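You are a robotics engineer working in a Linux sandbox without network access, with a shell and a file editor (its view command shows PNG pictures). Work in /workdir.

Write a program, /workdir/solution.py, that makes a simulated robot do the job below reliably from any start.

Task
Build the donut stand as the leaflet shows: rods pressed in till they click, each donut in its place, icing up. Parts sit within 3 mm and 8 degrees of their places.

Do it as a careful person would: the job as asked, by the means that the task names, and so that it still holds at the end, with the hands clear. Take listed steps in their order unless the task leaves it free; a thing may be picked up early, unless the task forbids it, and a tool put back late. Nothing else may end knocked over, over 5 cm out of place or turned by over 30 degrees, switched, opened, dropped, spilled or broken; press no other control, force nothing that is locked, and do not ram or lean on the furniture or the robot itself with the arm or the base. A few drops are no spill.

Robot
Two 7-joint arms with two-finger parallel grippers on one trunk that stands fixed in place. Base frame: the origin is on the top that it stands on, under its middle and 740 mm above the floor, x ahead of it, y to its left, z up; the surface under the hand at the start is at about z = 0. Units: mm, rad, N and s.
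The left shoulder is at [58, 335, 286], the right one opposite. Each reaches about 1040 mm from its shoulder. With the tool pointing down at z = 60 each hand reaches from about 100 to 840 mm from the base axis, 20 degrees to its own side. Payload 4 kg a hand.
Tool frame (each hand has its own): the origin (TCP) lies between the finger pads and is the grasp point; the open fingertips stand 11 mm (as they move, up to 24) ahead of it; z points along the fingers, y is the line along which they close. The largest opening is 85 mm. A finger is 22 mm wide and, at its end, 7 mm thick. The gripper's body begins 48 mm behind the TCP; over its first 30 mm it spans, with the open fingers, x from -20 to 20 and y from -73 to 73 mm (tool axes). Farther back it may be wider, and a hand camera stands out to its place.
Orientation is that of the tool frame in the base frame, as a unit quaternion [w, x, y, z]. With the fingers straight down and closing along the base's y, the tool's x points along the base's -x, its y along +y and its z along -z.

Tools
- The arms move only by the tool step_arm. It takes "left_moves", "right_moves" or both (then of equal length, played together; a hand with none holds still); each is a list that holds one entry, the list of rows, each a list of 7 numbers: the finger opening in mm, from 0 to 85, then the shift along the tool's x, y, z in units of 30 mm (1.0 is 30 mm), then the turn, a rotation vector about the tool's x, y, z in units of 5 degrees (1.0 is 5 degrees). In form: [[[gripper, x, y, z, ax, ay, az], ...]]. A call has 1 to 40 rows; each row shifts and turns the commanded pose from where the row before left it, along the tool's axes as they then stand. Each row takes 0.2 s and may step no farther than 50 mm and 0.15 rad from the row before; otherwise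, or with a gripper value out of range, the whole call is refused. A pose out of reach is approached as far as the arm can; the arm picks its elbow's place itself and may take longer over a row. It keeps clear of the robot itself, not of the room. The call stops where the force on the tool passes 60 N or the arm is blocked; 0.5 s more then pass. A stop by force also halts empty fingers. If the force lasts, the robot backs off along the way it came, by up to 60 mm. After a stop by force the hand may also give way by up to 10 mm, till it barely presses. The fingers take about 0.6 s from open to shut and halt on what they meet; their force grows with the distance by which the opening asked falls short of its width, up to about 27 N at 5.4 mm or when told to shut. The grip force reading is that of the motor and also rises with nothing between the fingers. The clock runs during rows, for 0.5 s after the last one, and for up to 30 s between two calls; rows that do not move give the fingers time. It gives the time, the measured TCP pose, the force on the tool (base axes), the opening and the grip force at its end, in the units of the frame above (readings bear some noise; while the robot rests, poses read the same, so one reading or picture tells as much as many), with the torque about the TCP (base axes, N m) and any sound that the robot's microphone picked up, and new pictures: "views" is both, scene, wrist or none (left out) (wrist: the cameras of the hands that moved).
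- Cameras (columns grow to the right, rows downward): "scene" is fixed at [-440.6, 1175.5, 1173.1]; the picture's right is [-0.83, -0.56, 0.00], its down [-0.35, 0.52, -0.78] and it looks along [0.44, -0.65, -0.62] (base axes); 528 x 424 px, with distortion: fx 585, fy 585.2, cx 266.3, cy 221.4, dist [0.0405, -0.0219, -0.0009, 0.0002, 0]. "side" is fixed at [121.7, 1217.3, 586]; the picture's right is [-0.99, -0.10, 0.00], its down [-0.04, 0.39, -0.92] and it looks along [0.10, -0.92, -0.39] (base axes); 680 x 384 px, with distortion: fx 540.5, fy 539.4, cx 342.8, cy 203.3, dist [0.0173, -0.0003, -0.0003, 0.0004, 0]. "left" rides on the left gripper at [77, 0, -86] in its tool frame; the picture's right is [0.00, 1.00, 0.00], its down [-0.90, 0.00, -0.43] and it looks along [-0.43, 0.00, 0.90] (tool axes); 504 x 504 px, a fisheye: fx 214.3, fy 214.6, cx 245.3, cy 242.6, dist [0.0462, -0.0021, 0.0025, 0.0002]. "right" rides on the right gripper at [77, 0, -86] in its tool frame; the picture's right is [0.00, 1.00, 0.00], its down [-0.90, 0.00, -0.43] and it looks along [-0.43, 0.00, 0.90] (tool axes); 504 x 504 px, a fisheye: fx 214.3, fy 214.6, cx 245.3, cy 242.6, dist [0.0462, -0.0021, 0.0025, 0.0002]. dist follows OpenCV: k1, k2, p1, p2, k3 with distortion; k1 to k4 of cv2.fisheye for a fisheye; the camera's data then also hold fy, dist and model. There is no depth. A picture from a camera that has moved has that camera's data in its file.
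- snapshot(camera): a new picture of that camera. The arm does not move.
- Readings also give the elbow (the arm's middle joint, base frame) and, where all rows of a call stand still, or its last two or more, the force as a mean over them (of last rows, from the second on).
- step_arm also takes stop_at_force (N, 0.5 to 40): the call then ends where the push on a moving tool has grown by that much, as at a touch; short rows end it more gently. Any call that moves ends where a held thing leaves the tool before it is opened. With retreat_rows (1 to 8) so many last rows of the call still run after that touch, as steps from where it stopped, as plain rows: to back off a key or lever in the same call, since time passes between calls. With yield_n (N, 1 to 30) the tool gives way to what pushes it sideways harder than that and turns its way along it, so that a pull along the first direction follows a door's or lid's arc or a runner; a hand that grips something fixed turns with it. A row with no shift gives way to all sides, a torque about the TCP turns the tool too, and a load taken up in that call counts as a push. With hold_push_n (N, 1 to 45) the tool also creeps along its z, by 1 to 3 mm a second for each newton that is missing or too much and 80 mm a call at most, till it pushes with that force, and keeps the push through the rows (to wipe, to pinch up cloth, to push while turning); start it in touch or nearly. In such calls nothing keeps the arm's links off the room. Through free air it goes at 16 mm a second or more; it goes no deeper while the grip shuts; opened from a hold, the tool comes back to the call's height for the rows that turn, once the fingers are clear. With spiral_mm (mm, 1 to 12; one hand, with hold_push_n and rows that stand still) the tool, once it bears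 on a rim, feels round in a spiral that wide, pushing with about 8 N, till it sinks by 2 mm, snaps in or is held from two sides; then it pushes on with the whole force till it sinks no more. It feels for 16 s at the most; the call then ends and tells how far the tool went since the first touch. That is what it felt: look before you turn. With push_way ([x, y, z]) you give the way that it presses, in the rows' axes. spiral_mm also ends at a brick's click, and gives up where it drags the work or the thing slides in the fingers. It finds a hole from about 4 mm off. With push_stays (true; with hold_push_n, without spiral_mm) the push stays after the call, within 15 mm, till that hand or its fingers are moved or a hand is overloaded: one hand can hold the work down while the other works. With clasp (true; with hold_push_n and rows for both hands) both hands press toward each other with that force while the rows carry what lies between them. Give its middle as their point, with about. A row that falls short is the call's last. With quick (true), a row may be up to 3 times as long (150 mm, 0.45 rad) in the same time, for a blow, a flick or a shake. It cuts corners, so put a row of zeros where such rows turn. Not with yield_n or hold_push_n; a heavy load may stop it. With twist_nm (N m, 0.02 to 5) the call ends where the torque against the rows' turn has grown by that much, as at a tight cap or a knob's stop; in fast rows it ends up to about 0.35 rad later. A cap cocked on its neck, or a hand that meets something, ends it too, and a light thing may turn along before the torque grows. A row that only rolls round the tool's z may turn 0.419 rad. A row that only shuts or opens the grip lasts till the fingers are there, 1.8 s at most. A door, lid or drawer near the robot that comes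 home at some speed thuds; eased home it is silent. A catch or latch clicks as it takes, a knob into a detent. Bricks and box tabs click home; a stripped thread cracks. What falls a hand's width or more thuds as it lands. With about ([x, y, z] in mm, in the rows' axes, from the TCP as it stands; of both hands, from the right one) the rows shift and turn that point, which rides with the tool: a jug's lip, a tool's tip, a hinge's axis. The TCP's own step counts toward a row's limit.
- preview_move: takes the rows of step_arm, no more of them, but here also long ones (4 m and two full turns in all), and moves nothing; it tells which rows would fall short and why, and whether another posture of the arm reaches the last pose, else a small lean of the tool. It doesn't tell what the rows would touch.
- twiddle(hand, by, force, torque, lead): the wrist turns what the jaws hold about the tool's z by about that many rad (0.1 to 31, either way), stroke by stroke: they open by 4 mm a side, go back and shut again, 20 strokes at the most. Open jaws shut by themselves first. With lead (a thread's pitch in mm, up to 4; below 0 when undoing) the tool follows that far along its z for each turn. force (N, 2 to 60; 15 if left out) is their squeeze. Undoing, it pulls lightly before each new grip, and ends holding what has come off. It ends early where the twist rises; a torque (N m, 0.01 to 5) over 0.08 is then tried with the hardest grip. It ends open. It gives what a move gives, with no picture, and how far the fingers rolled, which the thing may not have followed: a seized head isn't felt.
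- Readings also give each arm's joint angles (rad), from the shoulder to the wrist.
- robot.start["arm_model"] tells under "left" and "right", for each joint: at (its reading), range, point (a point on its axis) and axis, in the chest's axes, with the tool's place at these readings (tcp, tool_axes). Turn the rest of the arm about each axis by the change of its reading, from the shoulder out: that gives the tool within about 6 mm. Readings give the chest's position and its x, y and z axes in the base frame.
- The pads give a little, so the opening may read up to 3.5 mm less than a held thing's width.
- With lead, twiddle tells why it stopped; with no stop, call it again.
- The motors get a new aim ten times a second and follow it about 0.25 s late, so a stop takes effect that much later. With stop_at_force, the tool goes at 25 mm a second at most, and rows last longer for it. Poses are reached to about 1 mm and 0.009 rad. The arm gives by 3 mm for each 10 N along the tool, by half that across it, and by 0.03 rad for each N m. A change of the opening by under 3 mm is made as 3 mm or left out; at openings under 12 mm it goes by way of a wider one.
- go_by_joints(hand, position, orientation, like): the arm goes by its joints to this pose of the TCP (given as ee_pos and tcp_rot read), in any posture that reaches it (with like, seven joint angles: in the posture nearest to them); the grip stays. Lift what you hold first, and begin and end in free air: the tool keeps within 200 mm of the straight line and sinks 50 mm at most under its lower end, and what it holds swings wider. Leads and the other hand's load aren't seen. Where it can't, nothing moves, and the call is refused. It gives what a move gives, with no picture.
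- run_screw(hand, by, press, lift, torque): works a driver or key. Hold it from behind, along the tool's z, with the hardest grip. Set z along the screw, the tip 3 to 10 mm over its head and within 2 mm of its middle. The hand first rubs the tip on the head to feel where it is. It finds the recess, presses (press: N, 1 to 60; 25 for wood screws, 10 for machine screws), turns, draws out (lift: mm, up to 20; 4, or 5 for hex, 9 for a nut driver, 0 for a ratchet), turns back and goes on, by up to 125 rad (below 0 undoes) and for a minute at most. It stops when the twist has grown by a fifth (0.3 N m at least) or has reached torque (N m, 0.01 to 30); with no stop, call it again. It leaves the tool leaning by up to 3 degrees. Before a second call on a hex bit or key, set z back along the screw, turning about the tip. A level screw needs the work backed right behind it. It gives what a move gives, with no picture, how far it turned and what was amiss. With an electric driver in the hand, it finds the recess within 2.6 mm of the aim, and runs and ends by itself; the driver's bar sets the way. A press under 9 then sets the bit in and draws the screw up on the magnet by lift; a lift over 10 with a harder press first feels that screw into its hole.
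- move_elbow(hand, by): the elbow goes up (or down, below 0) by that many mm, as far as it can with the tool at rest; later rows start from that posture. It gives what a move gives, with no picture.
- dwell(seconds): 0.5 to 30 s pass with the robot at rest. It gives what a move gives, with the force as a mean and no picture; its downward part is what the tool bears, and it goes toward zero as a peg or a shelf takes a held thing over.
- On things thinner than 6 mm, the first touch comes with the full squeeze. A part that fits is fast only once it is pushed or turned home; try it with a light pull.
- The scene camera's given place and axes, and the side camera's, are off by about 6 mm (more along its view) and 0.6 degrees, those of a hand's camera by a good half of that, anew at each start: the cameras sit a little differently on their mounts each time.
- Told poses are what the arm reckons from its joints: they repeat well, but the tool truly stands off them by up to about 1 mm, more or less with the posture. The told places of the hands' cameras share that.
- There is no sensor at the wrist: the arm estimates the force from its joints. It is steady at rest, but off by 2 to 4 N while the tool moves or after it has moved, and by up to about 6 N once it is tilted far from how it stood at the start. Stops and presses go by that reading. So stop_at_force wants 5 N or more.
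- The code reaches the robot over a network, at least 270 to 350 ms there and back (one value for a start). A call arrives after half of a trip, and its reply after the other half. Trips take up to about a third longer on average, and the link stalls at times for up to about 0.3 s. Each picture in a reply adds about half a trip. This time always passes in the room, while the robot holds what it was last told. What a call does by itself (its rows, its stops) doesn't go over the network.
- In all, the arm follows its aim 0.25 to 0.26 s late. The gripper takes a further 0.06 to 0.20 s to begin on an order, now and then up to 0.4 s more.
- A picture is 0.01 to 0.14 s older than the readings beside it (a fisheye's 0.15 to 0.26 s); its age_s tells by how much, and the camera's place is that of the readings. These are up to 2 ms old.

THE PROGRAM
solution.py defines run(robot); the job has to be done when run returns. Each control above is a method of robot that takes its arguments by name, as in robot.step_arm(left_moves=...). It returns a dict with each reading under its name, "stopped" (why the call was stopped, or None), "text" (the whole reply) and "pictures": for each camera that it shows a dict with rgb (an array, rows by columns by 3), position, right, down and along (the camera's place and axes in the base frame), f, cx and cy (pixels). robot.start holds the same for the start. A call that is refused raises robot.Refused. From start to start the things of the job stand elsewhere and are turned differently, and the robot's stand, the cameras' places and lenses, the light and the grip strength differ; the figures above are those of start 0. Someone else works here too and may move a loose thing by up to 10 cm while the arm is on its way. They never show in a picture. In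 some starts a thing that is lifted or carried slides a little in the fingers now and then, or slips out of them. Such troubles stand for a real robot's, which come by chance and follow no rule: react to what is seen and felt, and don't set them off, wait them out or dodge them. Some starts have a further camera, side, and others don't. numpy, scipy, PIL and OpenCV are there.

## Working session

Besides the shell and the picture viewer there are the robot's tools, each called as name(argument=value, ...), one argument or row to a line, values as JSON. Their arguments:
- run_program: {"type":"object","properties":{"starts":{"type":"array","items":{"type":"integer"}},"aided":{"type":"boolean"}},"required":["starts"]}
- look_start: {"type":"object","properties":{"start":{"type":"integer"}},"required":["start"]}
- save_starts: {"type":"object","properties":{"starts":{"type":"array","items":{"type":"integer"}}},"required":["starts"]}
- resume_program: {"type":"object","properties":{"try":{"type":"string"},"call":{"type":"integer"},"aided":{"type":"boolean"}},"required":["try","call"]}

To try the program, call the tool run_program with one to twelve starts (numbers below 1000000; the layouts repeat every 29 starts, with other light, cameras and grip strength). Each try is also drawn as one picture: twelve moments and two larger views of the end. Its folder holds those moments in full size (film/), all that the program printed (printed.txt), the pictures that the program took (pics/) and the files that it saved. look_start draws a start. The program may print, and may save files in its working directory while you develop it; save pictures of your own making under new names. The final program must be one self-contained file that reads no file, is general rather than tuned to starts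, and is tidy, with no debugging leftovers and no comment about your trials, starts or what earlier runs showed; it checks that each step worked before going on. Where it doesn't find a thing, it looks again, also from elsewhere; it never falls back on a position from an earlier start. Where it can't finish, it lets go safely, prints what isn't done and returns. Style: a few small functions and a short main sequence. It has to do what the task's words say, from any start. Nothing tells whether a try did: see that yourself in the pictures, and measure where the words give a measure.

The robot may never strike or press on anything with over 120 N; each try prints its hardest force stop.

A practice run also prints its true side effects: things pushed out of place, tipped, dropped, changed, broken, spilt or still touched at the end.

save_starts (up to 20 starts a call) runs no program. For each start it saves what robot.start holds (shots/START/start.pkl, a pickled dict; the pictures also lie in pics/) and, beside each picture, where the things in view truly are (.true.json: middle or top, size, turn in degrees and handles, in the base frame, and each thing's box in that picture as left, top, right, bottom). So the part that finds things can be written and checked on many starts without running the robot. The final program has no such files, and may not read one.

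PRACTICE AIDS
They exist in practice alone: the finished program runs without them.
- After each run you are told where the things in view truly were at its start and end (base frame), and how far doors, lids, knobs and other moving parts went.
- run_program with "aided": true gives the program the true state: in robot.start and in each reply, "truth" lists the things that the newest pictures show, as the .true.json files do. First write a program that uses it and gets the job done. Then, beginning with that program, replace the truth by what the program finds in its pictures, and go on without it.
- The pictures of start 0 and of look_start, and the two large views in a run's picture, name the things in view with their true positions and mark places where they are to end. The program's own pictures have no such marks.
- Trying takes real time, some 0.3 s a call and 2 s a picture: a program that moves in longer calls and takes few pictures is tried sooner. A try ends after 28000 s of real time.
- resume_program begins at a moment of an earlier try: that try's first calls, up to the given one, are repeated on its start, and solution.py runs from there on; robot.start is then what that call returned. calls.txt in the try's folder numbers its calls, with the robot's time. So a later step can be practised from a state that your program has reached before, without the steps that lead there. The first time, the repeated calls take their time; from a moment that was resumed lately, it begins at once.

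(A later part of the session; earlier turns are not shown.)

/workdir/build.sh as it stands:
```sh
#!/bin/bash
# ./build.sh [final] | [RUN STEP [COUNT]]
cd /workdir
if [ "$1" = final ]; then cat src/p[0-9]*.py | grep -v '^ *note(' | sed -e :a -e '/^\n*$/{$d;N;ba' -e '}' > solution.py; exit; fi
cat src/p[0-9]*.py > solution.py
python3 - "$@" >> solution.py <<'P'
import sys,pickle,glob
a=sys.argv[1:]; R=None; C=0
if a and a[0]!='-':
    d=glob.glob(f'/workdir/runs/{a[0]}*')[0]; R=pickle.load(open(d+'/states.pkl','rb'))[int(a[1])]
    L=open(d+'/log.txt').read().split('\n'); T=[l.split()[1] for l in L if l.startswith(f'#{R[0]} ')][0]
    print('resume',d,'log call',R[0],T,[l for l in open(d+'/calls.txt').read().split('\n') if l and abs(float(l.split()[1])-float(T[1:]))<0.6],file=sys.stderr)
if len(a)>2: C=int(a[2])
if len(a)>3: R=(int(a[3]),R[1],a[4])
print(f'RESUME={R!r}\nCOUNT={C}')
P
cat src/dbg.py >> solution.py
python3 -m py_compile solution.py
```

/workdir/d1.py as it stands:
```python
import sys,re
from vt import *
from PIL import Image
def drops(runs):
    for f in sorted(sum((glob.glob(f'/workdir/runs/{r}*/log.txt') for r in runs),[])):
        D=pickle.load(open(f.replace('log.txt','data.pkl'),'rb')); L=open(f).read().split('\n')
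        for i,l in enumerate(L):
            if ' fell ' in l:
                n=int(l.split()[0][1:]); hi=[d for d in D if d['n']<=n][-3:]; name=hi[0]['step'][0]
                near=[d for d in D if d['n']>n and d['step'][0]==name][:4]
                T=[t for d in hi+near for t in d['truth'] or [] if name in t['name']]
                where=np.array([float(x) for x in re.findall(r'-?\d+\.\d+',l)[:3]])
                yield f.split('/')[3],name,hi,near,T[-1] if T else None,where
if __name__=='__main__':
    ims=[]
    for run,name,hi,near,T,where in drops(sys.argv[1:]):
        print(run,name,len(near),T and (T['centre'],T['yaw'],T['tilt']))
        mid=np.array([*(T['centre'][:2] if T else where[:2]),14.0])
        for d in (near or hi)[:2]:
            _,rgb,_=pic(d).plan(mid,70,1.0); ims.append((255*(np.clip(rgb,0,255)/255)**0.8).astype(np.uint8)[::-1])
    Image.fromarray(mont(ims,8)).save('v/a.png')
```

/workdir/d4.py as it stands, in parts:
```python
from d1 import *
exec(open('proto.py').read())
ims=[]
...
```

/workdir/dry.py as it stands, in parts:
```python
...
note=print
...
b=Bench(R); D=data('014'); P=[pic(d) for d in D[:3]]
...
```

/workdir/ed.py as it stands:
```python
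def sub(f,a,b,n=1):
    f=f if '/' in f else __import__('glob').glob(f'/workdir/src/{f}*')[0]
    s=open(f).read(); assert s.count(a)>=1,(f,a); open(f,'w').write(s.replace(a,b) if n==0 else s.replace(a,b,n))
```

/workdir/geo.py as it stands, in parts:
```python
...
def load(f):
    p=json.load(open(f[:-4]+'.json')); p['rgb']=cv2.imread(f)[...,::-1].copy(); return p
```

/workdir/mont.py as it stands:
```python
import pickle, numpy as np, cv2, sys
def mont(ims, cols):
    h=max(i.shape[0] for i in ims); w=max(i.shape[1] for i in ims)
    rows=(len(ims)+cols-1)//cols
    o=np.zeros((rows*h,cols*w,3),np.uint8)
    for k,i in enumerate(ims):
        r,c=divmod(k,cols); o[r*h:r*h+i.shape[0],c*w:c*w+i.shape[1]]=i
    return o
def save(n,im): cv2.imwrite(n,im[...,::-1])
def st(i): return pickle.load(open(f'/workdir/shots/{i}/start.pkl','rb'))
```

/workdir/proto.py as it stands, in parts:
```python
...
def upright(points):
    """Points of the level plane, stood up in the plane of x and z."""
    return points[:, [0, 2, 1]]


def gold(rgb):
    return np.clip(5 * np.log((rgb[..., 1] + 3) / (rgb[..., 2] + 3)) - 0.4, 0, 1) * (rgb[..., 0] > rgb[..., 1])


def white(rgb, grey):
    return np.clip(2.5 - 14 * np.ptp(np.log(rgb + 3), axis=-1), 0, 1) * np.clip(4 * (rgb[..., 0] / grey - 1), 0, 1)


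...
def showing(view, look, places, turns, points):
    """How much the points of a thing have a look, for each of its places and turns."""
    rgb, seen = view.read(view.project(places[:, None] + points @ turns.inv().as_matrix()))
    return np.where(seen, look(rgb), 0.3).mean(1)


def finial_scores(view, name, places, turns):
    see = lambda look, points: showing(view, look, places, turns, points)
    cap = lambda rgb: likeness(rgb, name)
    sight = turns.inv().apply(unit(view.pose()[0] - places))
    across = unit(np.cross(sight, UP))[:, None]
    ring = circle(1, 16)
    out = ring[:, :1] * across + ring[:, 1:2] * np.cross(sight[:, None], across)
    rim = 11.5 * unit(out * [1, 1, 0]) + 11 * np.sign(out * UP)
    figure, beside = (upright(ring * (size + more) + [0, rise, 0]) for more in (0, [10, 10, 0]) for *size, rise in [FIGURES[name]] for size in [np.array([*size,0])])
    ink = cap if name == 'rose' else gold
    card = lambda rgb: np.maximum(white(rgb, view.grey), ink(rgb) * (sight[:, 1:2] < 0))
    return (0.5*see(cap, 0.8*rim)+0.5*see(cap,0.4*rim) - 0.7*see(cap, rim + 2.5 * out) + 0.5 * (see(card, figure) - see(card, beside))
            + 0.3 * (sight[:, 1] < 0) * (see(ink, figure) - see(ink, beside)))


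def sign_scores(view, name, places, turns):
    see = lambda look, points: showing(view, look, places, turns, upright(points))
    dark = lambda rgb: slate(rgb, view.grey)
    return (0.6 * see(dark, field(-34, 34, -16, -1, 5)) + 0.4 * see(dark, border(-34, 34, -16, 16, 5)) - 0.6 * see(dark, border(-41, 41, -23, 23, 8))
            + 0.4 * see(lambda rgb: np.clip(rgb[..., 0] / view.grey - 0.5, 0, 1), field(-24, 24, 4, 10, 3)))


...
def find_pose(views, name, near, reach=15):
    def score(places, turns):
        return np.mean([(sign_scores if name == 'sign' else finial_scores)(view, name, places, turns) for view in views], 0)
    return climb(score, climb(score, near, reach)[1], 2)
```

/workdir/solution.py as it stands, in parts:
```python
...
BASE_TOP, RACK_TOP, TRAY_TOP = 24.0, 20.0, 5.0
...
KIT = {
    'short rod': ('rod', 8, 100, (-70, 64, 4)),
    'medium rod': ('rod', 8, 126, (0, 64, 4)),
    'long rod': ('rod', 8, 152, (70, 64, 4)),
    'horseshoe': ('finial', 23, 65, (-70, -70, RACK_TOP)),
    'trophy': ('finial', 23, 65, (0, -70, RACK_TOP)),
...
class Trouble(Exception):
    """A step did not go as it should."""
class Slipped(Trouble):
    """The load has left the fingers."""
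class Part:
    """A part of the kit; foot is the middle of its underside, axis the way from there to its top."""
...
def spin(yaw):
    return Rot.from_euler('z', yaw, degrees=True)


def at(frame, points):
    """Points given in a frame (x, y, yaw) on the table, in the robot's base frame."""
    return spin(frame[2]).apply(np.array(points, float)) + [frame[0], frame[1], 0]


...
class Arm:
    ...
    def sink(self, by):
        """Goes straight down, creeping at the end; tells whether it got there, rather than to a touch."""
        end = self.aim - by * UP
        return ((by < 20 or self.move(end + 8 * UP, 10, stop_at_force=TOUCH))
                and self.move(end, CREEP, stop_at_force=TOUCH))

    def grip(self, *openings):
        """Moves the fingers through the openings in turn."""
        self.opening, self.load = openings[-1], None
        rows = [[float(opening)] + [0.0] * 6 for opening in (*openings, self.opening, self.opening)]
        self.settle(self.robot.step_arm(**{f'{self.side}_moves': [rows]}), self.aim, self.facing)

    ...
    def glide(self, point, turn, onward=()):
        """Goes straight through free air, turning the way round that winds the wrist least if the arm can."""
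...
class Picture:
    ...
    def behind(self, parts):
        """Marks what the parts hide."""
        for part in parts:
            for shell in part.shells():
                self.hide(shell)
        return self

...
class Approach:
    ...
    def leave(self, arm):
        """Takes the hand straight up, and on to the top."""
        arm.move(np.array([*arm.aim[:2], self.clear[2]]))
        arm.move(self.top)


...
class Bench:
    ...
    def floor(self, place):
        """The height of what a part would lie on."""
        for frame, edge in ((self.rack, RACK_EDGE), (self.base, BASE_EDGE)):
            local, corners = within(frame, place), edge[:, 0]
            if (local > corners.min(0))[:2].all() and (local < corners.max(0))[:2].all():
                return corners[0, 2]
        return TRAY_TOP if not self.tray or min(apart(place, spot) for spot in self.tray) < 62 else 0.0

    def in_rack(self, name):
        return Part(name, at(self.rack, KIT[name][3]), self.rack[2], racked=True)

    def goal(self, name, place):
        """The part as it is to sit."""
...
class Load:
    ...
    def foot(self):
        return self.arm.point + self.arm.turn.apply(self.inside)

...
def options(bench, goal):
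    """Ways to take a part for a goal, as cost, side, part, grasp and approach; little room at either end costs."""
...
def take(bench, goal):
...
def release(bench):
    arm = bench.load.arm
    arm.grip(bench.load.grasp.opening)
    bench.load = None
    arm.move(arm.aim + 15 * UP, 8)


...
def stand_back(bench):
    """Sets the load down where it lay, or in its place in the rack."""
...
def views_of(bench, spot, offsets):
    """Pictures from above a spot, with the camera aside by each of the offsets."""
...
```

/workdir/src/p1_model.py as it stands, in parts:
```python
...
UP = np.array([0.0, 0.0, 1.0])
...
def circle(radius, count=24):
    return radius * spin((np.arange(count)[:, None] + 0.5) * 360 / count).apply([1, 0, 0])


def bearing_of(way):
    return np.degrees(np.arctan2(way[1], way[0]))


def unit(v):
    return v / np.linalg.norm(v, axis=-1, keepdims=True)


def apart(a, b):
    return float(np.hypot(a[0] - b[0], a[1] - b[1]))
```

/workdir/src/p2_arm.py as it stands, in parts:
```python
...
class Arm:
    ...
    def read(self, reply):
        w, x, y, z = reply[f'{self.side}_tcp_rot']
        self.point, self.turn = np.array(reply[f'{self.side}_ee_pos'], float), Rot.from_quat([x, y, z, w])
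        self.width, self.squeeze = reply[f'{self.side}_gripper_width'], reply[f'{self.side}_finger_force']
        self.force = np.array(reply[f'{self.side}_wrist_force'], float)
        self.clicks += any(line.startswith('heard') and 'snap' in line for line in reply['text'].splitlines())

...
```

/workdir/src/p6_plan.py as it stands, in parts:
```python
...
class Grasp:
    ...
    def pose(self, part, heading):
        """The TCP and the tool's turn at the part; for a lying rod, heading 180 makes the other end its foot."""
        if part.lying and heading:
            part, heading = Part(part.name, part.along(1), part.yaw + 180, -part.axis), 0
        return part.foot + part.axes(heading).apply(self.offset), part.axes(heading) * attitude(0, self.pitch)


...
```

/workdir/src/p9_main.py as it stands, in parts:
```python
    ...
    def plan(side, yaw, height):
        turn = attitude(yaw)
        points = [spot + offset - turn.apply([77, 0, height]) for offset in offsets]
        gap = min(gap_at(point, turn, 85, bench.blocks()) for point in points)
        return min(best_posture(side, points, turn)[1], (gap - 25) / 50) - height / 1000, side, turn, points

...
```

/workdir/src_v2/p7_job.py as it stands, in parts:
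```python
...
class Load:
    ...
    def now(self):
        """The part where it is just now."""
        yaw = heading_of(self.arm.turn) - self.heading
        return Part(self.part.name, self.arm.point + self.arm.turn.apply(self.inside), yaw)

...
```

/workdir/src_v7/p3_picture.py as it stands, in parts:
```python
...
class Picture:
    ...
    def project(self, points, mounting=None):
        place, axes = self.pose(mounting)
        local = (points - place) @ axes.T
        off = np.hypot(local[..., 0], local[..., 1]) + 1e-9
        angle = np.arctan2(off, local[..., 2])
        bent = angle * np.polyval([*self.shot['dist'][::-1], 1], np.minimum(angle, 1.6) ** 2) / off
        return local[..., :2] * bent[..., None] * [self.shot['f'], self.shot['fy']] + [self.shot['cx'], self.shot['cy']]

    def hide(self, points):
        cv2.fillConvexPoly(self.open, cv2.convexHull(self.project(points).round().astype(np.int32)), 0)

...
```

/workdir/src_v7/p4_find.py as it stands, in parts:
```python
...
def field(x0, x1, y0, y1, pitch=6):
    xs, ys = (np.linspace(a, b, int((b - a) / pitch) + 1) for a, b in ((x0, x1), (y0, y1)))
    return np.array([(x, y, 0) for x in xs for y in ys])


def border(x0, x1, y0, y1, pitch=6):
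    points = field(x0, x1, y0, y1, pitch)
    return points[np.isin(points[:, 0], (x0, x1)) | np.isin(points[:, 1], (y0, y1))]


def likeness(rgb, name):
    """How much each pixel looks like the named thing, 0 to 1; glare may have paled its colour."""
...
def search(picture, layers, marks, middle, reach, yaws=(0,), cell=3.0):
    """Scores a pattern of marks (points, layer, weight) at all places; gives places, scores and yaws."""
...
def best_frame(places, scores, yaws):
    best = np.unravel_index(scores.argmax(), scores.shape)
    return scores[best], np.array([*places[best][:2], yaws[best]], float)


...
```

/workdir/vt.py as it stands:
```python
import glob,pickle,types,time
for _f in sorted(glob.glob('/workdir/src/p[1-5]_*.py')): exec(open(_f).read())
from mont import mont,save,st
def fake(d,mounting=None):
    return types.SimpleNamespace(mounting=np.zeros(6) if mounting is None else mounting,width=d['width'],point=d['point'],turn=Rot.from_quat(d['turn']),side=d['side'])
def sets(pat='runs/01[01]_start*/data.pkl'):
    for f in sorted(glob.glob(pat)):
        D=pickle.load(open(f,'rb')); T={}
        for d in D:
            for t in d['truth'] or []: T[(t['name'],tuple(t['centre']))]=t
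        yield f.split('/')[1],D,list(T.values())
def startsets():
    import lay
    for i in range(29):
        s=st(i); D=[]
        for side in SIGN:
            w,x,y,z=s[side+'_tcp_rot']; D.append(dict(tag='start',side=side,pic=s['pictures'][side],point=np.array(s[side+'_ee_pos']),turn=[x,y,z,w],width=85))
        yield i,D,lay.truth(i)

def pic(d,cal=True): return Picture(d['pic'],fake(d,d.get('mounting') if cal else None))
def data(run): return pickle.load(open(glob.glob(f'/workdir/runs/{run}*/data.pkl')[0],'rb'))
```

```bash
cd /workdir; python3 - <<'E'
s=open('proto.py').read()
s=s.replace("0.5*see(cap, 0.8*rim)+0.5*see(cap,0.4*rim) - 0.7*see(cap, rim + 2.5 * out) + 0.5 *","0.7*see(cap, 0.87*rim)+0.3*see(cap,0.4*rim) - see(cap, rim + 2 * out) + 0.3 *").replace("+ 0.3 * (sight","+ 0.3 * (sight")
open('proto.py','w').write(s)
E
python3 d4.py f 047 > v/o1.txt & python3 - <<'E' > v/o2.txt
import sys; sys.argv=['x','s','047']
exec(open('d4.py').read().replace('v/a.png','v/b.png'))
E
wait; cat v/o1.txt v/o2.txt
```

```text
start10 rose 0.79 [-2. -1.  1.] tilt 104.0 yaw 85.0 fz -1.0 | (8.0, 84.0, 101) 3.6 214
start10 hors 0.83 [ 0.  1. -4.] tilt 67.0 yaw -178.0 fz 0.9 | (23.0, -173.0, 65) 2.7 264
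start10 trop 1.02 [-0. -0.  0.] tilt 129.0 yaw -46.0 fz 0.8 | (20.0, 130.0, 135) 2.6 264
start11 rose 0.81 [-1. -2. -1.] tilt 110.0 yaw 116.0 fz -0.9 | (8.0, 123.0, 101) 3.8 212
start11 hors 0.79 [36. -9.  5.] tilt 99.0 yaw -75.0 fz 0.7 | (30.0, -142.0, 107) 2.9 211
start11 trop 0.77 [ -8. -39.  -4.] tilt 112.0 yaw -156.0 fz 0.9 | (34.0, -30.0, 96) 2.7 211
start13 rose 0.74 [ 11.  13. -19.] tilt 152.0 yaw 137.0 fz 0.0 | (32.0, -77.0, 101) 3.6 215
start13 trop 0.86 [ 3. -0. -5.] tilt 91.0 yaw 32.0 fz -1.0 | (8.0, 29.0, 101) 2.7 216
start14 rose 0.6 [ -2.  -5. -33.] tilt 160.0 yaw 137.0 fz 0.3 | (51.0, -55.0, 0) 3.6 331
start14 hors 0.77 [-1. -2. -1.] tilt 89.0 yaw -128.0 fz 1.0 | (32.0, 51.0, 101) 2.7 216
start14 trop 0.68 [ 2. -0. -2.] tilt 89.0 yaw 96.0 fz -1.0 | (8.0, 93.0, 101) 2.6 217
start16 rose 0.74 [  9. -17.  20.] tilt 8.0 yaw 100.0 fz -0.1 | (10.0, 22.0, 96) 3.4 264
start16 hors 0.72 [ -7. -30.   4.] tilt 110.0 yaw 132.0 fz 0.9 | (29.0, 24.0, 138) 2.8 262
start16 trop 0.97 [ 1. -2. -5.] tilt 93.0 yaw -40.0 fz 1.0 | (10.0, -36.0, 96) 2.7 212
start7 rose 0.86 [-1.  2.  1.] tilt 103.0 yaw -83.0 fz -1.0 | (8.0, -90.0, 101) 3.5 270
start7 hors 0.86 [1. 0. 3.] tilt 80.0 yaw -131.0 fz 0.9 | (35.0, -135.0, 84) 2.6 270
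start7 trop 0.91 [ 1. -0. -2.] tilt 95.0 yaw 79.0 fz 0.9 | (10.0, 76.0, 96) 2.6 220
start9 rose 0.72 [-6.  5.  5.] tilt 96.0 yaw -179.0 fz -0.2 | (8.0, 141.0, 101) 3.6 264
start9 hors 0.9 [ 1. -2. -4.] tilt 112.0 yaw -153.0 fz 0.9 | (27.0, -151.0, 121) 2.8 218
start10 sign 0.8 [263. -41.  30.] tilt 59.0 yaw 142.0 fz -0.8 | None 2.2 214
start11 sign 0.73 [ 223. -122.   19.] tilt 23.0 yaw -150.0 fz -0.4 | None 2.0 261
start13 sign 0.89 [ 251. -170.    4.] tilt 84.0 yaw 34.0 fz -1.0 | None 2.0 216
start14 sign 0.99 [311. -43.  19.] tilt 109.0 yaw 112.0 fz -0.9 | None 1.9 217
start16 sign 0.98 [ 308. -106.    4.] tilt 83.0 yaw 23.0 fz 1.0 | None 2.1 262
start7 sign 0.96 [ 232. -104.   21.] tilt 75.0 yaw 158.0 fz -1.0 | None 2.1 220
start9 sign 0.92 [ 196. -187.    5.] tilt 90.0 yaw -44.0 fz -1.0 | None 2.1 218
```

```bash
cd /workdir; python3 - <<'E'
s=open('proto.py').read()
s=s.replace("0.7*see(cap, 0.87*rim)+0.3*see(cap,0.4*rim) - see(cap, rim + 2 * out) + 0.3 *","0.5*see(cap, 0.85*rim)+0.5*see(cap,0.4*rim) - 0.7*see(cap, rim + 3 * out) + 0.5 *").replace("+ 0.3 * (sight","+ 0.4 * (sight")
open('proto.py','w').write(s)
E
python3 d4.py f 047 | awk '{print $1,$2,$3,$4,$5,$6,$7,$8,$9}' | paste - - 
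```

```text
start10 rose 1.11 [ 0. -1. -0.] tilt 102.0	start10 hors 1.04 [-2. 2. 3.] tilt 88.0 yaw
start10 trop 1.19 [ 0. -0. 2.] tilt 126.0	start11 rose 1.05 [ 0. -1. -2.] tilt 109.0
start11 hors 0.99 [36. -8. 6.] tilt 95.0 yaw	start11 trop 1.01 [ -7. -40. -7.] tilt 110.0
start13 rose 0.95 [ 2. -3. -3.] tilt 103.0	start13 trop 1.15 [ 2. -2. -0.] tilt 87.0
start14 rose 0.73 [ 1. -2. -8.] tilt 9.0	start14 hors 1.03 [-0. -1. -1.] tilt 87.0 yaw
start14 trop 0.88 [ 2. 0. -0.] tilt 88.0	start16 rose 0.99 [ 2. -1. 1.] tilt 88.0
start16 hors 0.99 [-10. -22. 14.] tilt 121.0 yaw	start16 trop 1.25 [ 1. -1. -6.] tilt 91.0
start7 rose 1.12 [-1. 2. 1.] tilt 103.0 yaw	start7 hors 1.14 [ 5. 19. 3.] tilt 82.0
start7 trop 1.17 [ 1. -1. -0.] tilt 97.0	start9 rose 0.86 [ 4. -24. -12.] tilt 137.0
start9 hors 1.14 [ 0. -2. -4.] tilt 114.0	
```

View /workdir/v/b.png

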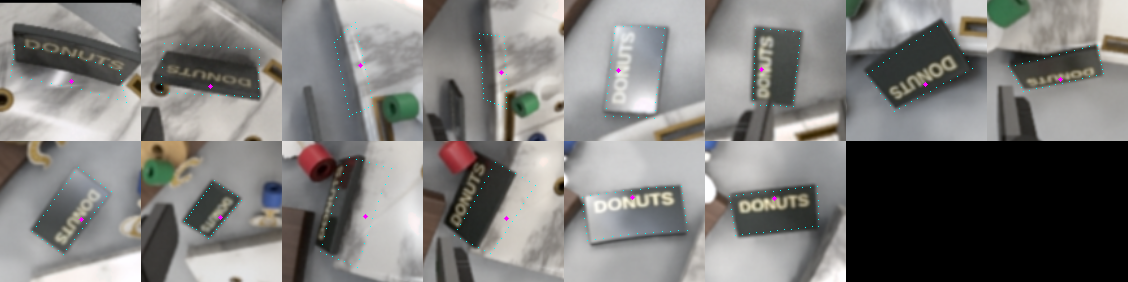

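```bash
cd /workdir; python3 - <<'E'
s=open('proto.py').read()
s=s.replace("0.85*rim","0.8*rim").replace("rim + 3 * out","rim + 2.5 * out").replace("+ 0.4 * (sight","+ 0.3 * (sight")
s=s.replace("0.4 * see(lambda rgb: np.clip(rgb[..., 0] / view.grey - 0.5, 0, 1), field(-24, 24, 4, 10, 3))","0.5 * see(lambda rgb: np.clip((rgb[..., 1] - rgb[..., 2]) / view.grey * 8, 0, 1)*(rgb[...,0]<1.1*rgb[...,1]), field(-26, 26, 4, 11, 3))")
s=s.replace("0.6 * see(dark, field(-34, 34, -16, -1, 5)) + 0.4 * see(dark, border(-34, 34, -16, 16, 5))","0.4 * see(dark, field(-30, 30, -12, -1, 5)) + 0.6 * see(dark, border(-34, 34, -16, 16, 5))")
open('proto.py','w').write(s)
E
python3 d4.py s 047; cat > d5.py <<'E'
from d1 import *
exec(open('proto.py').read())
for run,name,hi,near,T,where in drops(['047_start11']):
    if name!='trophy': continue
    mid=np.array([*T['centre'][:2],20.0]); views=[pic(d) for d in near]
    R=Rot.from_euler('ZX',[T['yaw'],-T['tilt']],degrees=True); p=T['centre']-21*R.apply(UP); ims=[]
    for v in views:
        v.grey=np.median(v.plan(mid,200,8)[1][...,0])
        print(v.grey,finial_scores(v,name,p[None],Rot.from_quat([R.as_quat()])))
        _,rgb,seen=v.plan(np.array([*T['centre'][:2],33.]),50,0.7); ims+=[np.clip(rgb,0,255).astype(np.uint8),np.dstack([gold(rgb)*255,white(rgb,v.grey)*255,likeness(rgb,name)*255]).astype(np.uint8)*seen[...,None]]
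    Image.fromarray(mont(ims,8)).save('v/b.png')
E
python3 d5.py
```

```text
start10 sign 0.89 [262. -45.  41.] tilt 12.0 yaw -42.0 fz -0.2 | None 2.1 214
start11 sign 1.03 [239. -79.  33.] tilt 63.0 yaw 90.0 fz 0.1 | None 2.2 261
start13 sign 0.98 [ 252. -170.    4.] tilt 83.0 yaw 33.0 fz -1.0 | None 1.9 216
start14 sign 1.32 [311. -42.  19.] tilt 106.0 yaw -71.0 fz 0.9 | None 2.0 217
start16 sign 1.2 [ 308. -106.    4.] tilt 83.0 yaw 24.0 fz 1.0 | None 1.9 262
start7 sign 1.08 [ 223. -119.   16.] tilt 116.0 yaw 160.0 fz 0.9 | None 2.1 220
start9 sign 1.14 [ 196. -187.    5.] tilt 90.0 yaw -45.0 fz -1.0 | None 1.9 218
143.34846 [0.6756795]
139.3369 [1.10234468]
111.02961 [0.8004357]
125.5034 [0.90522401]
```

View /workdir/v/b.png

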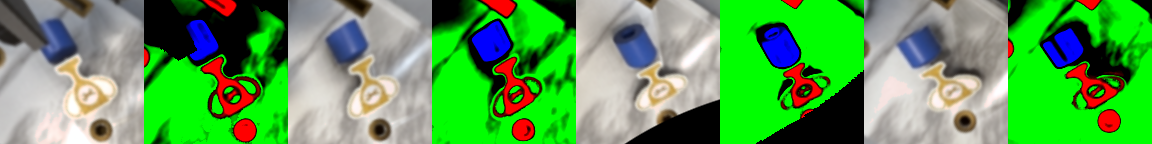

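View /workdir/v/a.png

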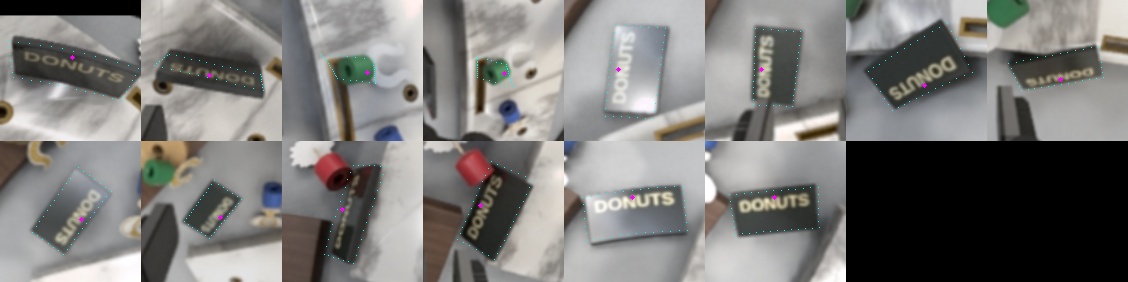

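```bash
cd /workdir; cat > proto2.py <<'E'
def finial_scores(view, name, places, turns):
    see = lambda look, points: showing(view, look, places, turns, points)
    cap = lambda rgb: likeness(rgb, name)
    sight = turns.inv().apply(unit(view.pose()[0] - places))
    across = unit(np.cross(sight, UP))[:, None]
    ring = circle(1, 16)
    out = ring[:, :1] * across + ring[:, 1:2] * np.cross(sight[:, None], across)
    rim = 11.5 * unit(out * [1, 1, 0]) + 11 * np.sign(out * UP)
    face = upright(np.vstack([circle(r,16) for r in RS[name]])+[0,ZS[name],0]); beside=upright(circle(26,16)+[0,36,0])
    ink = cap if name == 'rose' else gold
    wh=lambda rgb: white(rgb, view.grey)
    front=see(ink,face)-see(ink,beside); back=see(wh,face)-see(wh,beside)
    return 0.5*see(cap, 0.8*rim)+0.5*see(cap,0.4*rim) - 0.7*see(cap, rim + 2.5 * out) + np.where(sight[:,1]<0,A*front+C*back,B*back)
RS={'rose':(7,12),'trophy':(6,10),'horseshoe':(14,17)}; ZS={'rose':36,'trophy':38,'horseshoe':34}
E
cat > d6.py <<'E'
from d1 import *
exec(open('proto.py').read()); exec(open('proto2.py').read())
A,B,C=map(float,sys.argv[1:4]); out=[]
for run,name,hi,near,T,where in drops(['047']):
    if name=='sign' or not near: continue
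    mid=np.array([*T['centre'][:2],20.0]); views=[pic(d) for d in near]
    for v in views: v.grey=np.median(v.plan(mid,200,8)[1][...,0])
    s,p,R=find_pose(views,name,mid); ax=R.apply(UP); c=p+21*ax
    out.append(f"{np.linalg.norm((c-T['centre'])[:2]):.0f}/{np.degrees(np.arccos(ax[2]))-T['tilt']:.0f}")
print(A,B,C,' '.join(out))
E
python3 d6.py 0.8 0.4 0 & python3 d6.py 0.7 0.3 0.1; wait
```

```text
0.7 0.3 0.1 0/4 2/14 35/-76 1/4 34/-15 38/9 18/56 1/-5 4/163 1/-2 0/-1 2/12 29/-25 1/2 1/-2 1/-1 1/2 2/2 0/3
0.8 0.4 0.0 0/4 3/13 32/-85 2/-0 35/-16 40/21 0/-3 1/-5 5/162 1/-2 0/0 3/14 34/-23 0/-0 1/-2 1/-3 1/1 1/0 0/4
```

```bash
cd /workdir; python3 - <<'E'
from ed import sub
sub('p3','''            self.hide(arm.point + arm.turn.apply(piece))
''','''            self.hide(arm.point + arm.turn.apply(piece))
        self.bench_grey = np.median(self.plan(arm.point * [1, 1, 0], 200, 8)[1][..., 0])
''')
sub('p4',''''rack': (0.2, -0.14, 35, 135),
''',''''rack': (0.2, -0.14, 35, 135),
    'rose': (0.88, 0.08, 40, 300), 'horseshoe': (-0.48, -0.34, 35, 300), 'trophy': (-0.25, 0.49, 40, 300),
''')
E
cat > src/p5b_fallen.py <<'E'
# ---------------------------------------------------------------- finding a finial or the sign in any pose

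# half width and half height of a ring on the figure, and its rise over the middle of the cap
FIGURES = {'rose': (11, 11, 36), 'trophy': (12, 7, 40), 'horseshoe': (15, 15, 34)}


def looks(picture, name, rgb):
    """How much colours look like the part's body, like its print, and like its white card."""
    logs, bright = np.log(rgb + 3), rgb[..., 0] / picture.bench_grey
    red, yellow = logs[..., 0] - logs[..., 1], logs[..., 1] - logs[..., 2]
    card = np.clip(2.5 - 14 * np.ptp(logs, axis=-1), 0, 1) * np.clip(4 * (bright - 1), 0, 1)
    if name == 'sign':
        slate = np.clip(6 * (0.8 - bright), 0, 1) * np.clip(2.5 - 16 * abs(red + 0.03), 0, 1)
        return slate, np.clip(8 * yellow, 0, 1) * (abs(red) < 0.1), card
    cap = likeness(rgb, name)
    return cap, cap if name == 'rose' else np.clip(5 * yellow - 0.4, 0, 1) * (red > 0), card


def spot_stray(picture, name, middle, reach):
    """A finial's cap or the sign, roughly; gives a score and its frame."""
    body, around = (field(-30, 30, -2, 2, 2), border(-46, 46, -34, 34)) if name == 'sign' else (circle(5), circle(24))
    return best_frame(*search(picture, lambda rgb, seen: [np.where(seen, looks(picture, name, rgb)[0], 0.2)],
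                              [(body, 0, 1.0), (around, 0, -0.8)], np.array([*middle[:2], 14]), reach, range(0, 180, 10)))


def showing(picture, name, places, turns, points):
    """The mean looks of points on the part, for each of its poses."""
    rgb, seen = picture.read(picture.project(places[:, None] + points @ turns.inv().as_matrix()))
    return np.where(seen, looks(picture, name, rgb), 0.3).mean(-1)


def upright(points):
    return points[:, [0, 2, 1]]


def finial_scores(picture, name, places, turns):
    """How well the cap's outline and the figure show, for each pose of the cap's middle."""
    see, ring = functools.partial(showing, picture, name, places, turns), circle(1, 16)
    sight = turns.inv().apply(unit(picture.pose()[0] - places))
    across = unit(np.cross(sight, UP))[:, None]
    out = ring[:, :1] * across + ring[:, 1:2] * np.cross(sight[:, None], across)
    rim = 11.5 * unit(out * [1, 1, 0]) + 11 * np.sign(out * UP)
    cap = 0.5 * see(0.8 * rim)[0] + 0.5 * see(0.4 * rim)[0] - 0.7 * see(rim + 2.5 * out)[0]
    width, height, rise = FIGURES[name]
    figure, beside = (see(upright(ring * [width + more, height + more, 0]) + rise * UP) for more in (0, 10))
    _, ink, card = figure - beside
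    return cap + 0.5 * card + 0.8 * ink * (sight[:, 1] < 0)


def sign_scores(picture, name, places, turns):
    """How well the plate and the letters in its upper half show, for each pose of its middle."""
    blank, edge, beside, letters = (showing(picture, name, places, turns, upright(points)) for points in (
        field(-30, 30, -12, -1, 5), border(-34, 34, -16, 16, 5), border(-41, 41, -23, 23, 8), field(-26, 26, 4, 11, 3)))
    return 0.4 * blank[0] + 0.6 * edge[0] - 0.6 * beside[0] + 0.5 * letters[1]


def climb(pictures, name, near, reach, climbers=80, tries=25):
    """The pose that shows best in the pictures, by climbing from many; gives its score, place and turn."""
    def score():
        return np.mean([(sign_scores if name == 'sign' else finial_scores)(p, name, places, turns) for p in pictures], 0)

    dice = np.random.default_rng(0)
    places, turns = near + dice.normal(0, reach, (6000, 3)), Rot.random(6000, dice)
    best = np.argsort(-score())[:climbers]
    for spread in (5, 4, 3, 2, 1.5, 1, 0.5):
        steps = dice.normal(0, spread, (climbers * tries, 6)) * (np.arange(climbers * tries) % tries > 0)[:, None]
        places = places[best.repeat(tries)] + steps[:, :3] * min(1, reach / 5)
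        turns = turns[best.repeat(tries)] * Rot.from_rotvec(steps[:, 3:] / 18)
        scores = score()
        best = scores.reshape(climbers, tries).argmax(1) + tries * np.arange(climbers)
    return scores.max(), places[scores.argmax()], turns[scores.argmax()]


E
sed -i "s#src/p\[1-5\]_\*.py#src/p[1-5]*_*.py#" vt.py; ls src; cat > d7.py <<'E'
from d1 import *
part=int(sys.argv[1]); 
for k,(run,name,hi,near,T,where) in enumerate(drops(sys.argv[2:])):
    if not near or k%2!=part: continue
    sc,fr=max((spot_stray(p,name,[270,p.pose()[0][1]],260) for p in map(pic,hi)),key=lambda f:f[0])
    mid=np.array([*(T['centre'][:2] if T else where[:2]),20.0]); views=[pic(d) for d in near]
    s,p,R=climb(views,name,climb(views,name,np.array([*fr[:2],18]),12)[1],2); ax=R.apply(UP); c=p+21*ax
    print(run[4:],name[:4],'hint',round(sc,2),(fr[:2]-p[:2]).round(),'fit',round(s,2),(c-T['centre']).round() if T else p.round(),'tilt',np.degrees(np.arccos(ax[2])).round(),'yaw',bearing_of(R.apply([1,0,0])).round(),T and (T['tilt'],T['yaw']))
E
python3 d7.py 0 047 > v/o1.txt & python3 d7.py 1 047 > v/o2.txt; wait; sort -k2,2 v/o1.txt v/o2.txt
```

```text
dbg.py
p1_model.py
p2_arm.py
p3_picture.py
p4_find.py
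p5_edges.py
p5b_fallen.py
p6_plan.py
p7_job.py
p8_hand.py
p9_main.py
start10 hors hint 0.95 [-1.  5.] fit 1.04 [-1.  2.  2.] tilt 60.0 yaw -167.0 (65, -173.0)
start11 hors hint 1.0 [-13.  13.] fit 1.0 [ 1. -1.  3.] tilt 101.0 yaw -144.0 (107, -142.0)
start14 hors hint 1.0 [-7. 10.] fit 1.15 [-1.  0.  1.] tilt 98.0 yaw -126.0 (101, 51.0)
start16 hors hint 0.65 [-6. -5.] fit 0.95 [ -5. -30.   7.] tilt 109.0 yaw 137.0 (138, 24.0)
start7 hors hint 1.0 [-7. -5.] fit 1.19 [-2. -0.  3.] tilt 83.0 yaw -133.0 (84, -135.0)
start9 hors hint 1.0 [-11.  12.] fit 1.21 [ 0. -1. -2.] tilt 124.0 yaw -151.0 (121, -151.0)
start10 rose hint 1.0 [ 6. -1.] fit 1.33 [-0. -1.  1.] tilt 102.0 yaw 84.0 (101, 84.0)
start11 rose hint 1.0 [-2.  3.] fit 1.24 [1. 0. 0.] tilt 103.0 yaw 123.0 (101, 123.0)
start13 rose hint 1.0 [-8.  6.] fit 1.04 [-0. -0.  0.] tilt 100.0 yaw -77.0 (101, -77.0)
start14 rose hint 0.79 [-2. -3.] fit 0.73 [-0. -1. -2.] tilt 7.0 yaw -51.0 (0, -55.0)
start16 rose hint 0.97 [8. 1.] fit 1.03 [-1. -0.  5.] tilt 93.0 yaw 18.0 (96, 22.0)
start7 rose hint 1.0 [-0.  3.] fit 1.35 [-0. -1.  2.] tilt 102.0 yaw 92.0 (101, -90.0)
start9 rose hint 0.9 [-2.  2.] fit 0.09 [ 89. 914.  40.] tilt 10.0 yaw -160.0 (101, 141.0)
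start10 sign hint 0.96 [-26.  45.] fit 0.59 [ 365. -140.   15.] tilt 52.0 yaw -38.0 None
start11 sign hint 0.94 [-3. 41.] fit 0.48 [378.  -5.  -8.] tilt 114.0 yaw 71.0 None
start13 sign hint 1.0 [-2.  2.] fit 0.99 [ 251. -170.    3.] tilt 86.0 yaw -149.0 None
start14 sign hint 0.94 [  6. -12.] fit 0.33 [315.  98.   0.] tilt 168.0 yaw 83.0 None
start16 sign hint 0.95 [ -4. -55.] fit 0.52 [367. 134.  63.] tilt 56.0 yaw 67.0 None
start7 sign hint 0.91 [-23. -37.] fit 0.54 [ 290. -549.  -28.] tilt 30.0 yaw -76.0 None
start9 sign hint 0.96 [ 8. 10.] fit 1.18 [ 196. -188.   10.] tilt 104.0 yaw 136.0 None
start10 trop hint 1.0 [ 2. 10.] fit 1.24 [ 0. -1.  2.] tilt 124.0 yaw 133.0 (135, 130.0)
start11 trop hint 1.0 [-3.  8.] fit 1.0 [ -5. -34.  -2.] tilt 98.0 yaw -159.0 (96, -30.0)
start13 trop hint 0.85 [-2.  2.] fit 0.09 [   8. -645.   40.] tilt 10.0 yaw -160.0 (101, 29.0)
start14 trop hint 1.0 [6. 1.] fit 1.03 [0. 0. 2.] tilt 99.0 yaw -87.0 (101, 93.0)
start16 trop hint 1.0 [ 4. -1.] fit 1.38 [-0. -1.  1.] tilt 99.0 yaw -38.0 (96, -36.0)
start7 trop hint 0.92 [-1.  1.] fit 1.4 [ 0. -1. -1.] tilt 99.0 yaw 71.0 (96, 76.0)
```

```bash
cd /workdir; python3 - <<'E'
from ed import sub
sub('p5b','''def spot_stray(picture, name, middle, reach):
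    """A finial's cap or the sign, roughly; gives a score and its frame."""
    body, around = (field(-30, 30, -2, 2, 2), border(-46, 46, -34, 34)) if name == 'sign' else (circle(5), circle(24))
    return best_frame(*search(picture, lambda rgb, seen: [np.where(seen, looks(picture, name, rgb)[0], 0.2)],
                              [(body, 0, 1.0), (around, 0, -0.8)], np.array([*middle[:2], 14]), reach, range(0, 180, 10)))
''','''def spot_stray(picture, name, near):
    """A finial's cap or the sign, roughly, and rather near a place than far from it; gives a score and its frame."""
    body, around = (field(-30, 30, -6, 6, 3), border(-46, 46, -34, 34)) if name == 'sign' else (circle(5), circle(24))
    places, scores, yaws = search(picture, lambda rgb, seen: [np.where(seen, looks(picture, name, rgb)[0], 0.2)],
                                  [(body, 0, 1), (around, 0, -0.8)], near * [1, 1, 0] + 14 * UP, 300, range(0, 180, 10))
    return best_frame(places, scores - np.linalg.norm(places[..., :2] - near[:2], axis=-1) / 500, yaws)
''')
E
cat > d8.py <<'E'
from d1 import *
ims=[]
for k,(run,name,hi,near,T,where) in enumerate(drops(['047','039'])):
    if not near: continue
    H=sorted((spot_stray(p,name,where) for p in map(pic,hi)),key=lambda f:-f[0])
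    if T:
        if apart(H[0][1],T['centre'])>40: print(run[4:],name,'WRONG',[(round(s,2),round(apart(f,T['centre']))) for s,f in H])
        print(round(apart(where,T['centre'])),end=' ')
    else:
        print('\n',run[4:],where.round(),[(round(s,2),f[:2].round().tolist()) for s,f in H])
        p=min(map(pic,hi),key=lambda p:apart(p.pose()[0],where)); _,rgb,seen=p.plan(np.array([*where[:2],14]),210,1.5); im=np.ascontiguousarray((255*(np.clip(rgb,0,255)/255)**0.7).astype(np.uint8))
        for j,(s,f) in enumerate(H): cv2.circle(im,tuple(((f[:2]-where[:2])/1.5+140).round().astype(int).tolist()),3,[(255,0,0),(255,255,0),(0,255,255)][j],-1)
        ims.append(im[::-1])
Image.fromarray(mont(ims,5)).save('v/a.png')
E
python3 d8.py
```

```text
3 2 3 
 start1 [ 218. -305.  265.] [(np.float64(0.9), [215.0, -299.0]), (np.float64(0.85), [218.0, -308.0]), (np.float64(0.84), [215.0, -287.0])]
2 2 start2 trophy WRONG [(np.float64(0.95), 47), (np.float64(0.88), 17), (np.float64(0.83), 19)]
72 
 start2 [ 224. -117.  265.] [(np.float64(0.69), [116.0, -12.0]), (np.float64(0.58), [116.0, 3.0]), (np.float64(0.45), [149.0, 3.0])]
73 110 41 
 start3 [ 205. -456.  263.] [(np.float64(0.99), [202.0, -456.0]), (np.float64(0.85), [199.0, -441.0]), (np.float64(0.67), [196.0, -462.0])]
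102 71 0 
 start4 [ 205. -633.  263.] [(np.float64(0.82), [175.0, -639.0]), (np.float64(0.71), [118.0, -741.0]), (np.float64(0.42), [118.0, -492.0])]
53 2 1 
 start5 [ 215. -508.  263.] [(np.float64(0.64), [197.0, -544.0]), (np.float64(0.61), [203.0, -532.0]), (np.float64(0.26), [221.0, -550.0])]
1 1 61 
 start6 [181. -96. 266.] [(np.float64(0.83), [157.0, -132.0]), (np.float64(0.8), [172.0, -99.0]), (np.float64(0.68), [172.0, -102.0])]
163 73 131 
 start10 [260. -45. 265.] [(np.float64(0.98), [254.0, -54.0]), (np.float64(0.84), [263.0, -21.0]), (np.float64(0.8), [260.0, -45.0])]
83 50 start11 trophy WRONG [(np.float64(0.98), 42), (np.float64(0.94), 17), (np.float64(0.88), 23)]
49 
 start11 [ 223. -213.  271.] [(np.float64(0.78), [277.0, -126.0]), (np.float64(0.77), [286.0, -138.0]), (np.float64(0.67), [289.0, -138.0])]
52 138 
 start13 [ 219. -152.  265.] [(np.float64(0.94), [249.0, -164.0]), (np.float64(0.88), [249.0, -176.0]), (np.float64(0.8), [243.0, -158.0])]
44 start14 horseshoe WRONG [(np.float64(0.99), 56), (np.float64(0.94), 35), (np.float64(0.9), 23)]
60 87 
 start14 [270. -39. 270.] [(np.float64(0.87), [309.0, -51.0]), (np.float64(0.86), [303.0, -45.0]), (np.float64(0.79), [306.0, -45.0])]
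54 start16 horseshoe WRONG [(np.float64(0.64), 43), (np.float64(0.62), 17), (np.float64(0.43), 7)]
123 27 
 start16 [ 225. -173.  264.] [(np.float64(0.76), [315.0, -101.0]), (np.float64(0.47), [321.0, -125.0]), (np.float64(0.47), [309.0, -122.0])]
75 start7 horseshoe WRONG [(np.float64(0.99), 48), (np.float64(0.95), 31), (np.float64(0.91), 18)]
52 79 
 start7 [200. -99. 271.] [(np.float64(0.91), [215.0, -96.0]), (np.float64(0.8), [218.0, -108.0]), (np.float64(0.71), [239.0, -129.0])]
66 58 
 start9 [ 195. -184.  263.] [(np.float64(0.94), [207.0, -172.0]), (np.float64(0.92), [204.0, -178.0]), (np.float64(0.91), [207.0, -187.0])]
```

```bash
cd /workdir; python3 - <<'E'
from ed import sub
sub('p9','''def turn_over(bench, donut):''','''def measure_stray(bench, name, spot):
    """The finial or sign as it stands or lies about a spot, if it is there."""
    others, spot = bench.parts_but(name), np.array([*spot[:2], 20])
    views = [view.behind(others) for view in views_of(bench, spot, circle(90, 4))]
    score, middle, turn = climb(views, name, climb(views, name, spot, 16)[1], 2)
    axis, yaw, home = turn.apply(UP), bearing_of(turn.apply([1, 0, 0])), bench.in_rack(name)
    note('stray', name, score, middle, axis, yaw)
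    if score < 0.65:
        return None
    if axis[2] < 0.75:
        return Part(name, middle - (18.5 if name == 'sign' else 11) * axis, bearing_of(axis), axis)
    if apart(middle, home.foot) < 6 and (name == 'sign' or np.cos(np.radians(yaw - home.yaw)) > 0.97):
        return home
    return Part(name, np.array([*middle[:2], bench.floor(middle)]), yaw)


def find_stray(bench, pictures, name):
    """Looks for a finial or the sign that may have fallen; if it lies, it is stood up first."""
    hints = [(*spot_stray(p.behind(bench.parts_but(name)), name, bench.mishap), p.pose()[0]) for p in pictures]
    hints.sort(key=lambda hint: apart(hint[1], hint[2]) / 1000 - hint[0])
    part = next(filter(None, (measure_stray(bench, name, frame) for _, frame, _ in hints[:2])), None)
    if part and part.lying:
        bench.update(part)
        part = measure_stray(bench, name, stand_up(bench, name))
        if not part or part.lying:
            raise Trouble('it did not stay standing')
    return part


def stand_up(bench, name):
    """Stands a finial or the sign that lies on a free, level spot; gives that spot."""
    spots = [Part(name, spot) for spot in (*at(bench.rack, [[x, 0, RACK_TOP] for x in (-75, 0, 75)]), *bench.tray[::4])]
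    spot = min(spots, key=lambda spot: min((choice[0] for choice in options(bench, spot)), default=np.inf))
    take(bench, spot)
    arm, way = bench.load.arm, carry(bench, spot, bench.load.grasp)
    arm.sink(way.clear[2] - way.low[2] + 6)
    release(bench)
    way.leave(arm)
    return spot.foot


def turn_over(bench, donut):''')
sub('p9','''        bench.loose = [rod if part.name == name else part for part in bench.loose]
        if rod.lying:
            take(bench, bench.in_rack(name))
            stand_back(bench)
''','''        bench.update(rod)
        if rod.lying:
            take(bench, bench.in_rack(name))
            stand_back(bench)
    elif KIT[name][0] in ('finial', 'sign'):
        bench.update(find_stray(bench, pictures, name) or bench.in_rack(name))
''')
sub('p9','''length, others = KIT[name][2], bench.built + [part for part in bench.loose if part.name != name]''','''length, others = KIT[name][2], bench.parts_but(name)''')
sub('p9','''    arm = bench.arms[bench.busy]
    try:
''','''    arm = bench.arms[bench.busy]
    bench.mishap = arm.point
    try:
''')
sub('p7','''self.base = self.rack = self.busy = self.load = None''','''self.base = self.rack = self.busy = self.load = self.mishap = None''')
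sub('p7','''    def blocks(self, without=None):''','''    def parts_but(self, name):
        return [part for part in self.loose + self.built if part.name != name]

    def update(self, part):
        """Notes where a loose part, of which there is only one, is now."""
        self.loose = [other for other in self.loose if other.name != part.name] + [part]

    def blocks(self, without=None):''')
E
cat > exp_force.py <<'E'

_carry=carry; _DROPPED=set()
def carry(b,goal,grasp):
    part=b.load.part; arm=b.load.arm
    if part.name in FORCE and part.name not in _DROPPED:
        _DROPPED.add(part.name); rng=np.random.default_rng(int(abs(b.base[0]*1000))+len(_DROPPED))
        s=rng.uniform(0.0,0.9); spot=np.array([*(arm.aim[:2]*(1-s)+s*goal.foot[:2]+rng.uniform(-40,40,2)*s),arm.aim[2]+5])
        arm.glide(spot,spin(rng.uniform(-70,70)*s)*arm.facing*Rot.from_euler('xy',rng.normal(0,5,2),degrees=True))
        arm.grip(arm.width+8); b.load=None; note('FORCED',arm.point)
        raise Slipped('forced drop')
    return _carry(b,goal,grasp)
_ms=measure_stray
def measure_stray(b,name,spot):
    r=_ms(b,name,spot); note('TRUE',str([(t['centre'],t['yaw'],t['tilt']) for t in _S['truth'] or [] if name in t['name']])); return r
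E
./build.sh - 0 0 && cat exp_force.py >> solution.py; echo "FORCE=('rose','horseshoe','trophy','sign')" >> solution.py; python3 -m py_compile solution.py; cat dry.py | head -30
```

```text
# offline check of survey code on stored pictures
for _f in sorted(__import__('glob').glob('/workdir/src/p[1-7]_*.py')): exec(open(_f).read())
exec(open('/workdir/vt.py').read().replace("for _f in sorted(glob.glob('/workdir/src/p[1-5]_*.py')): exec(open(_f).read())",""))
note=print
class R: start=st(0)
b=Bench(R); D=data('014'); P=[pic(d) for d in D[:3]]
b.base=clearest(spot_base,P)[1]; take_stock(b,P)
for p in b.loose: print(p.name,p.foot.round())
```

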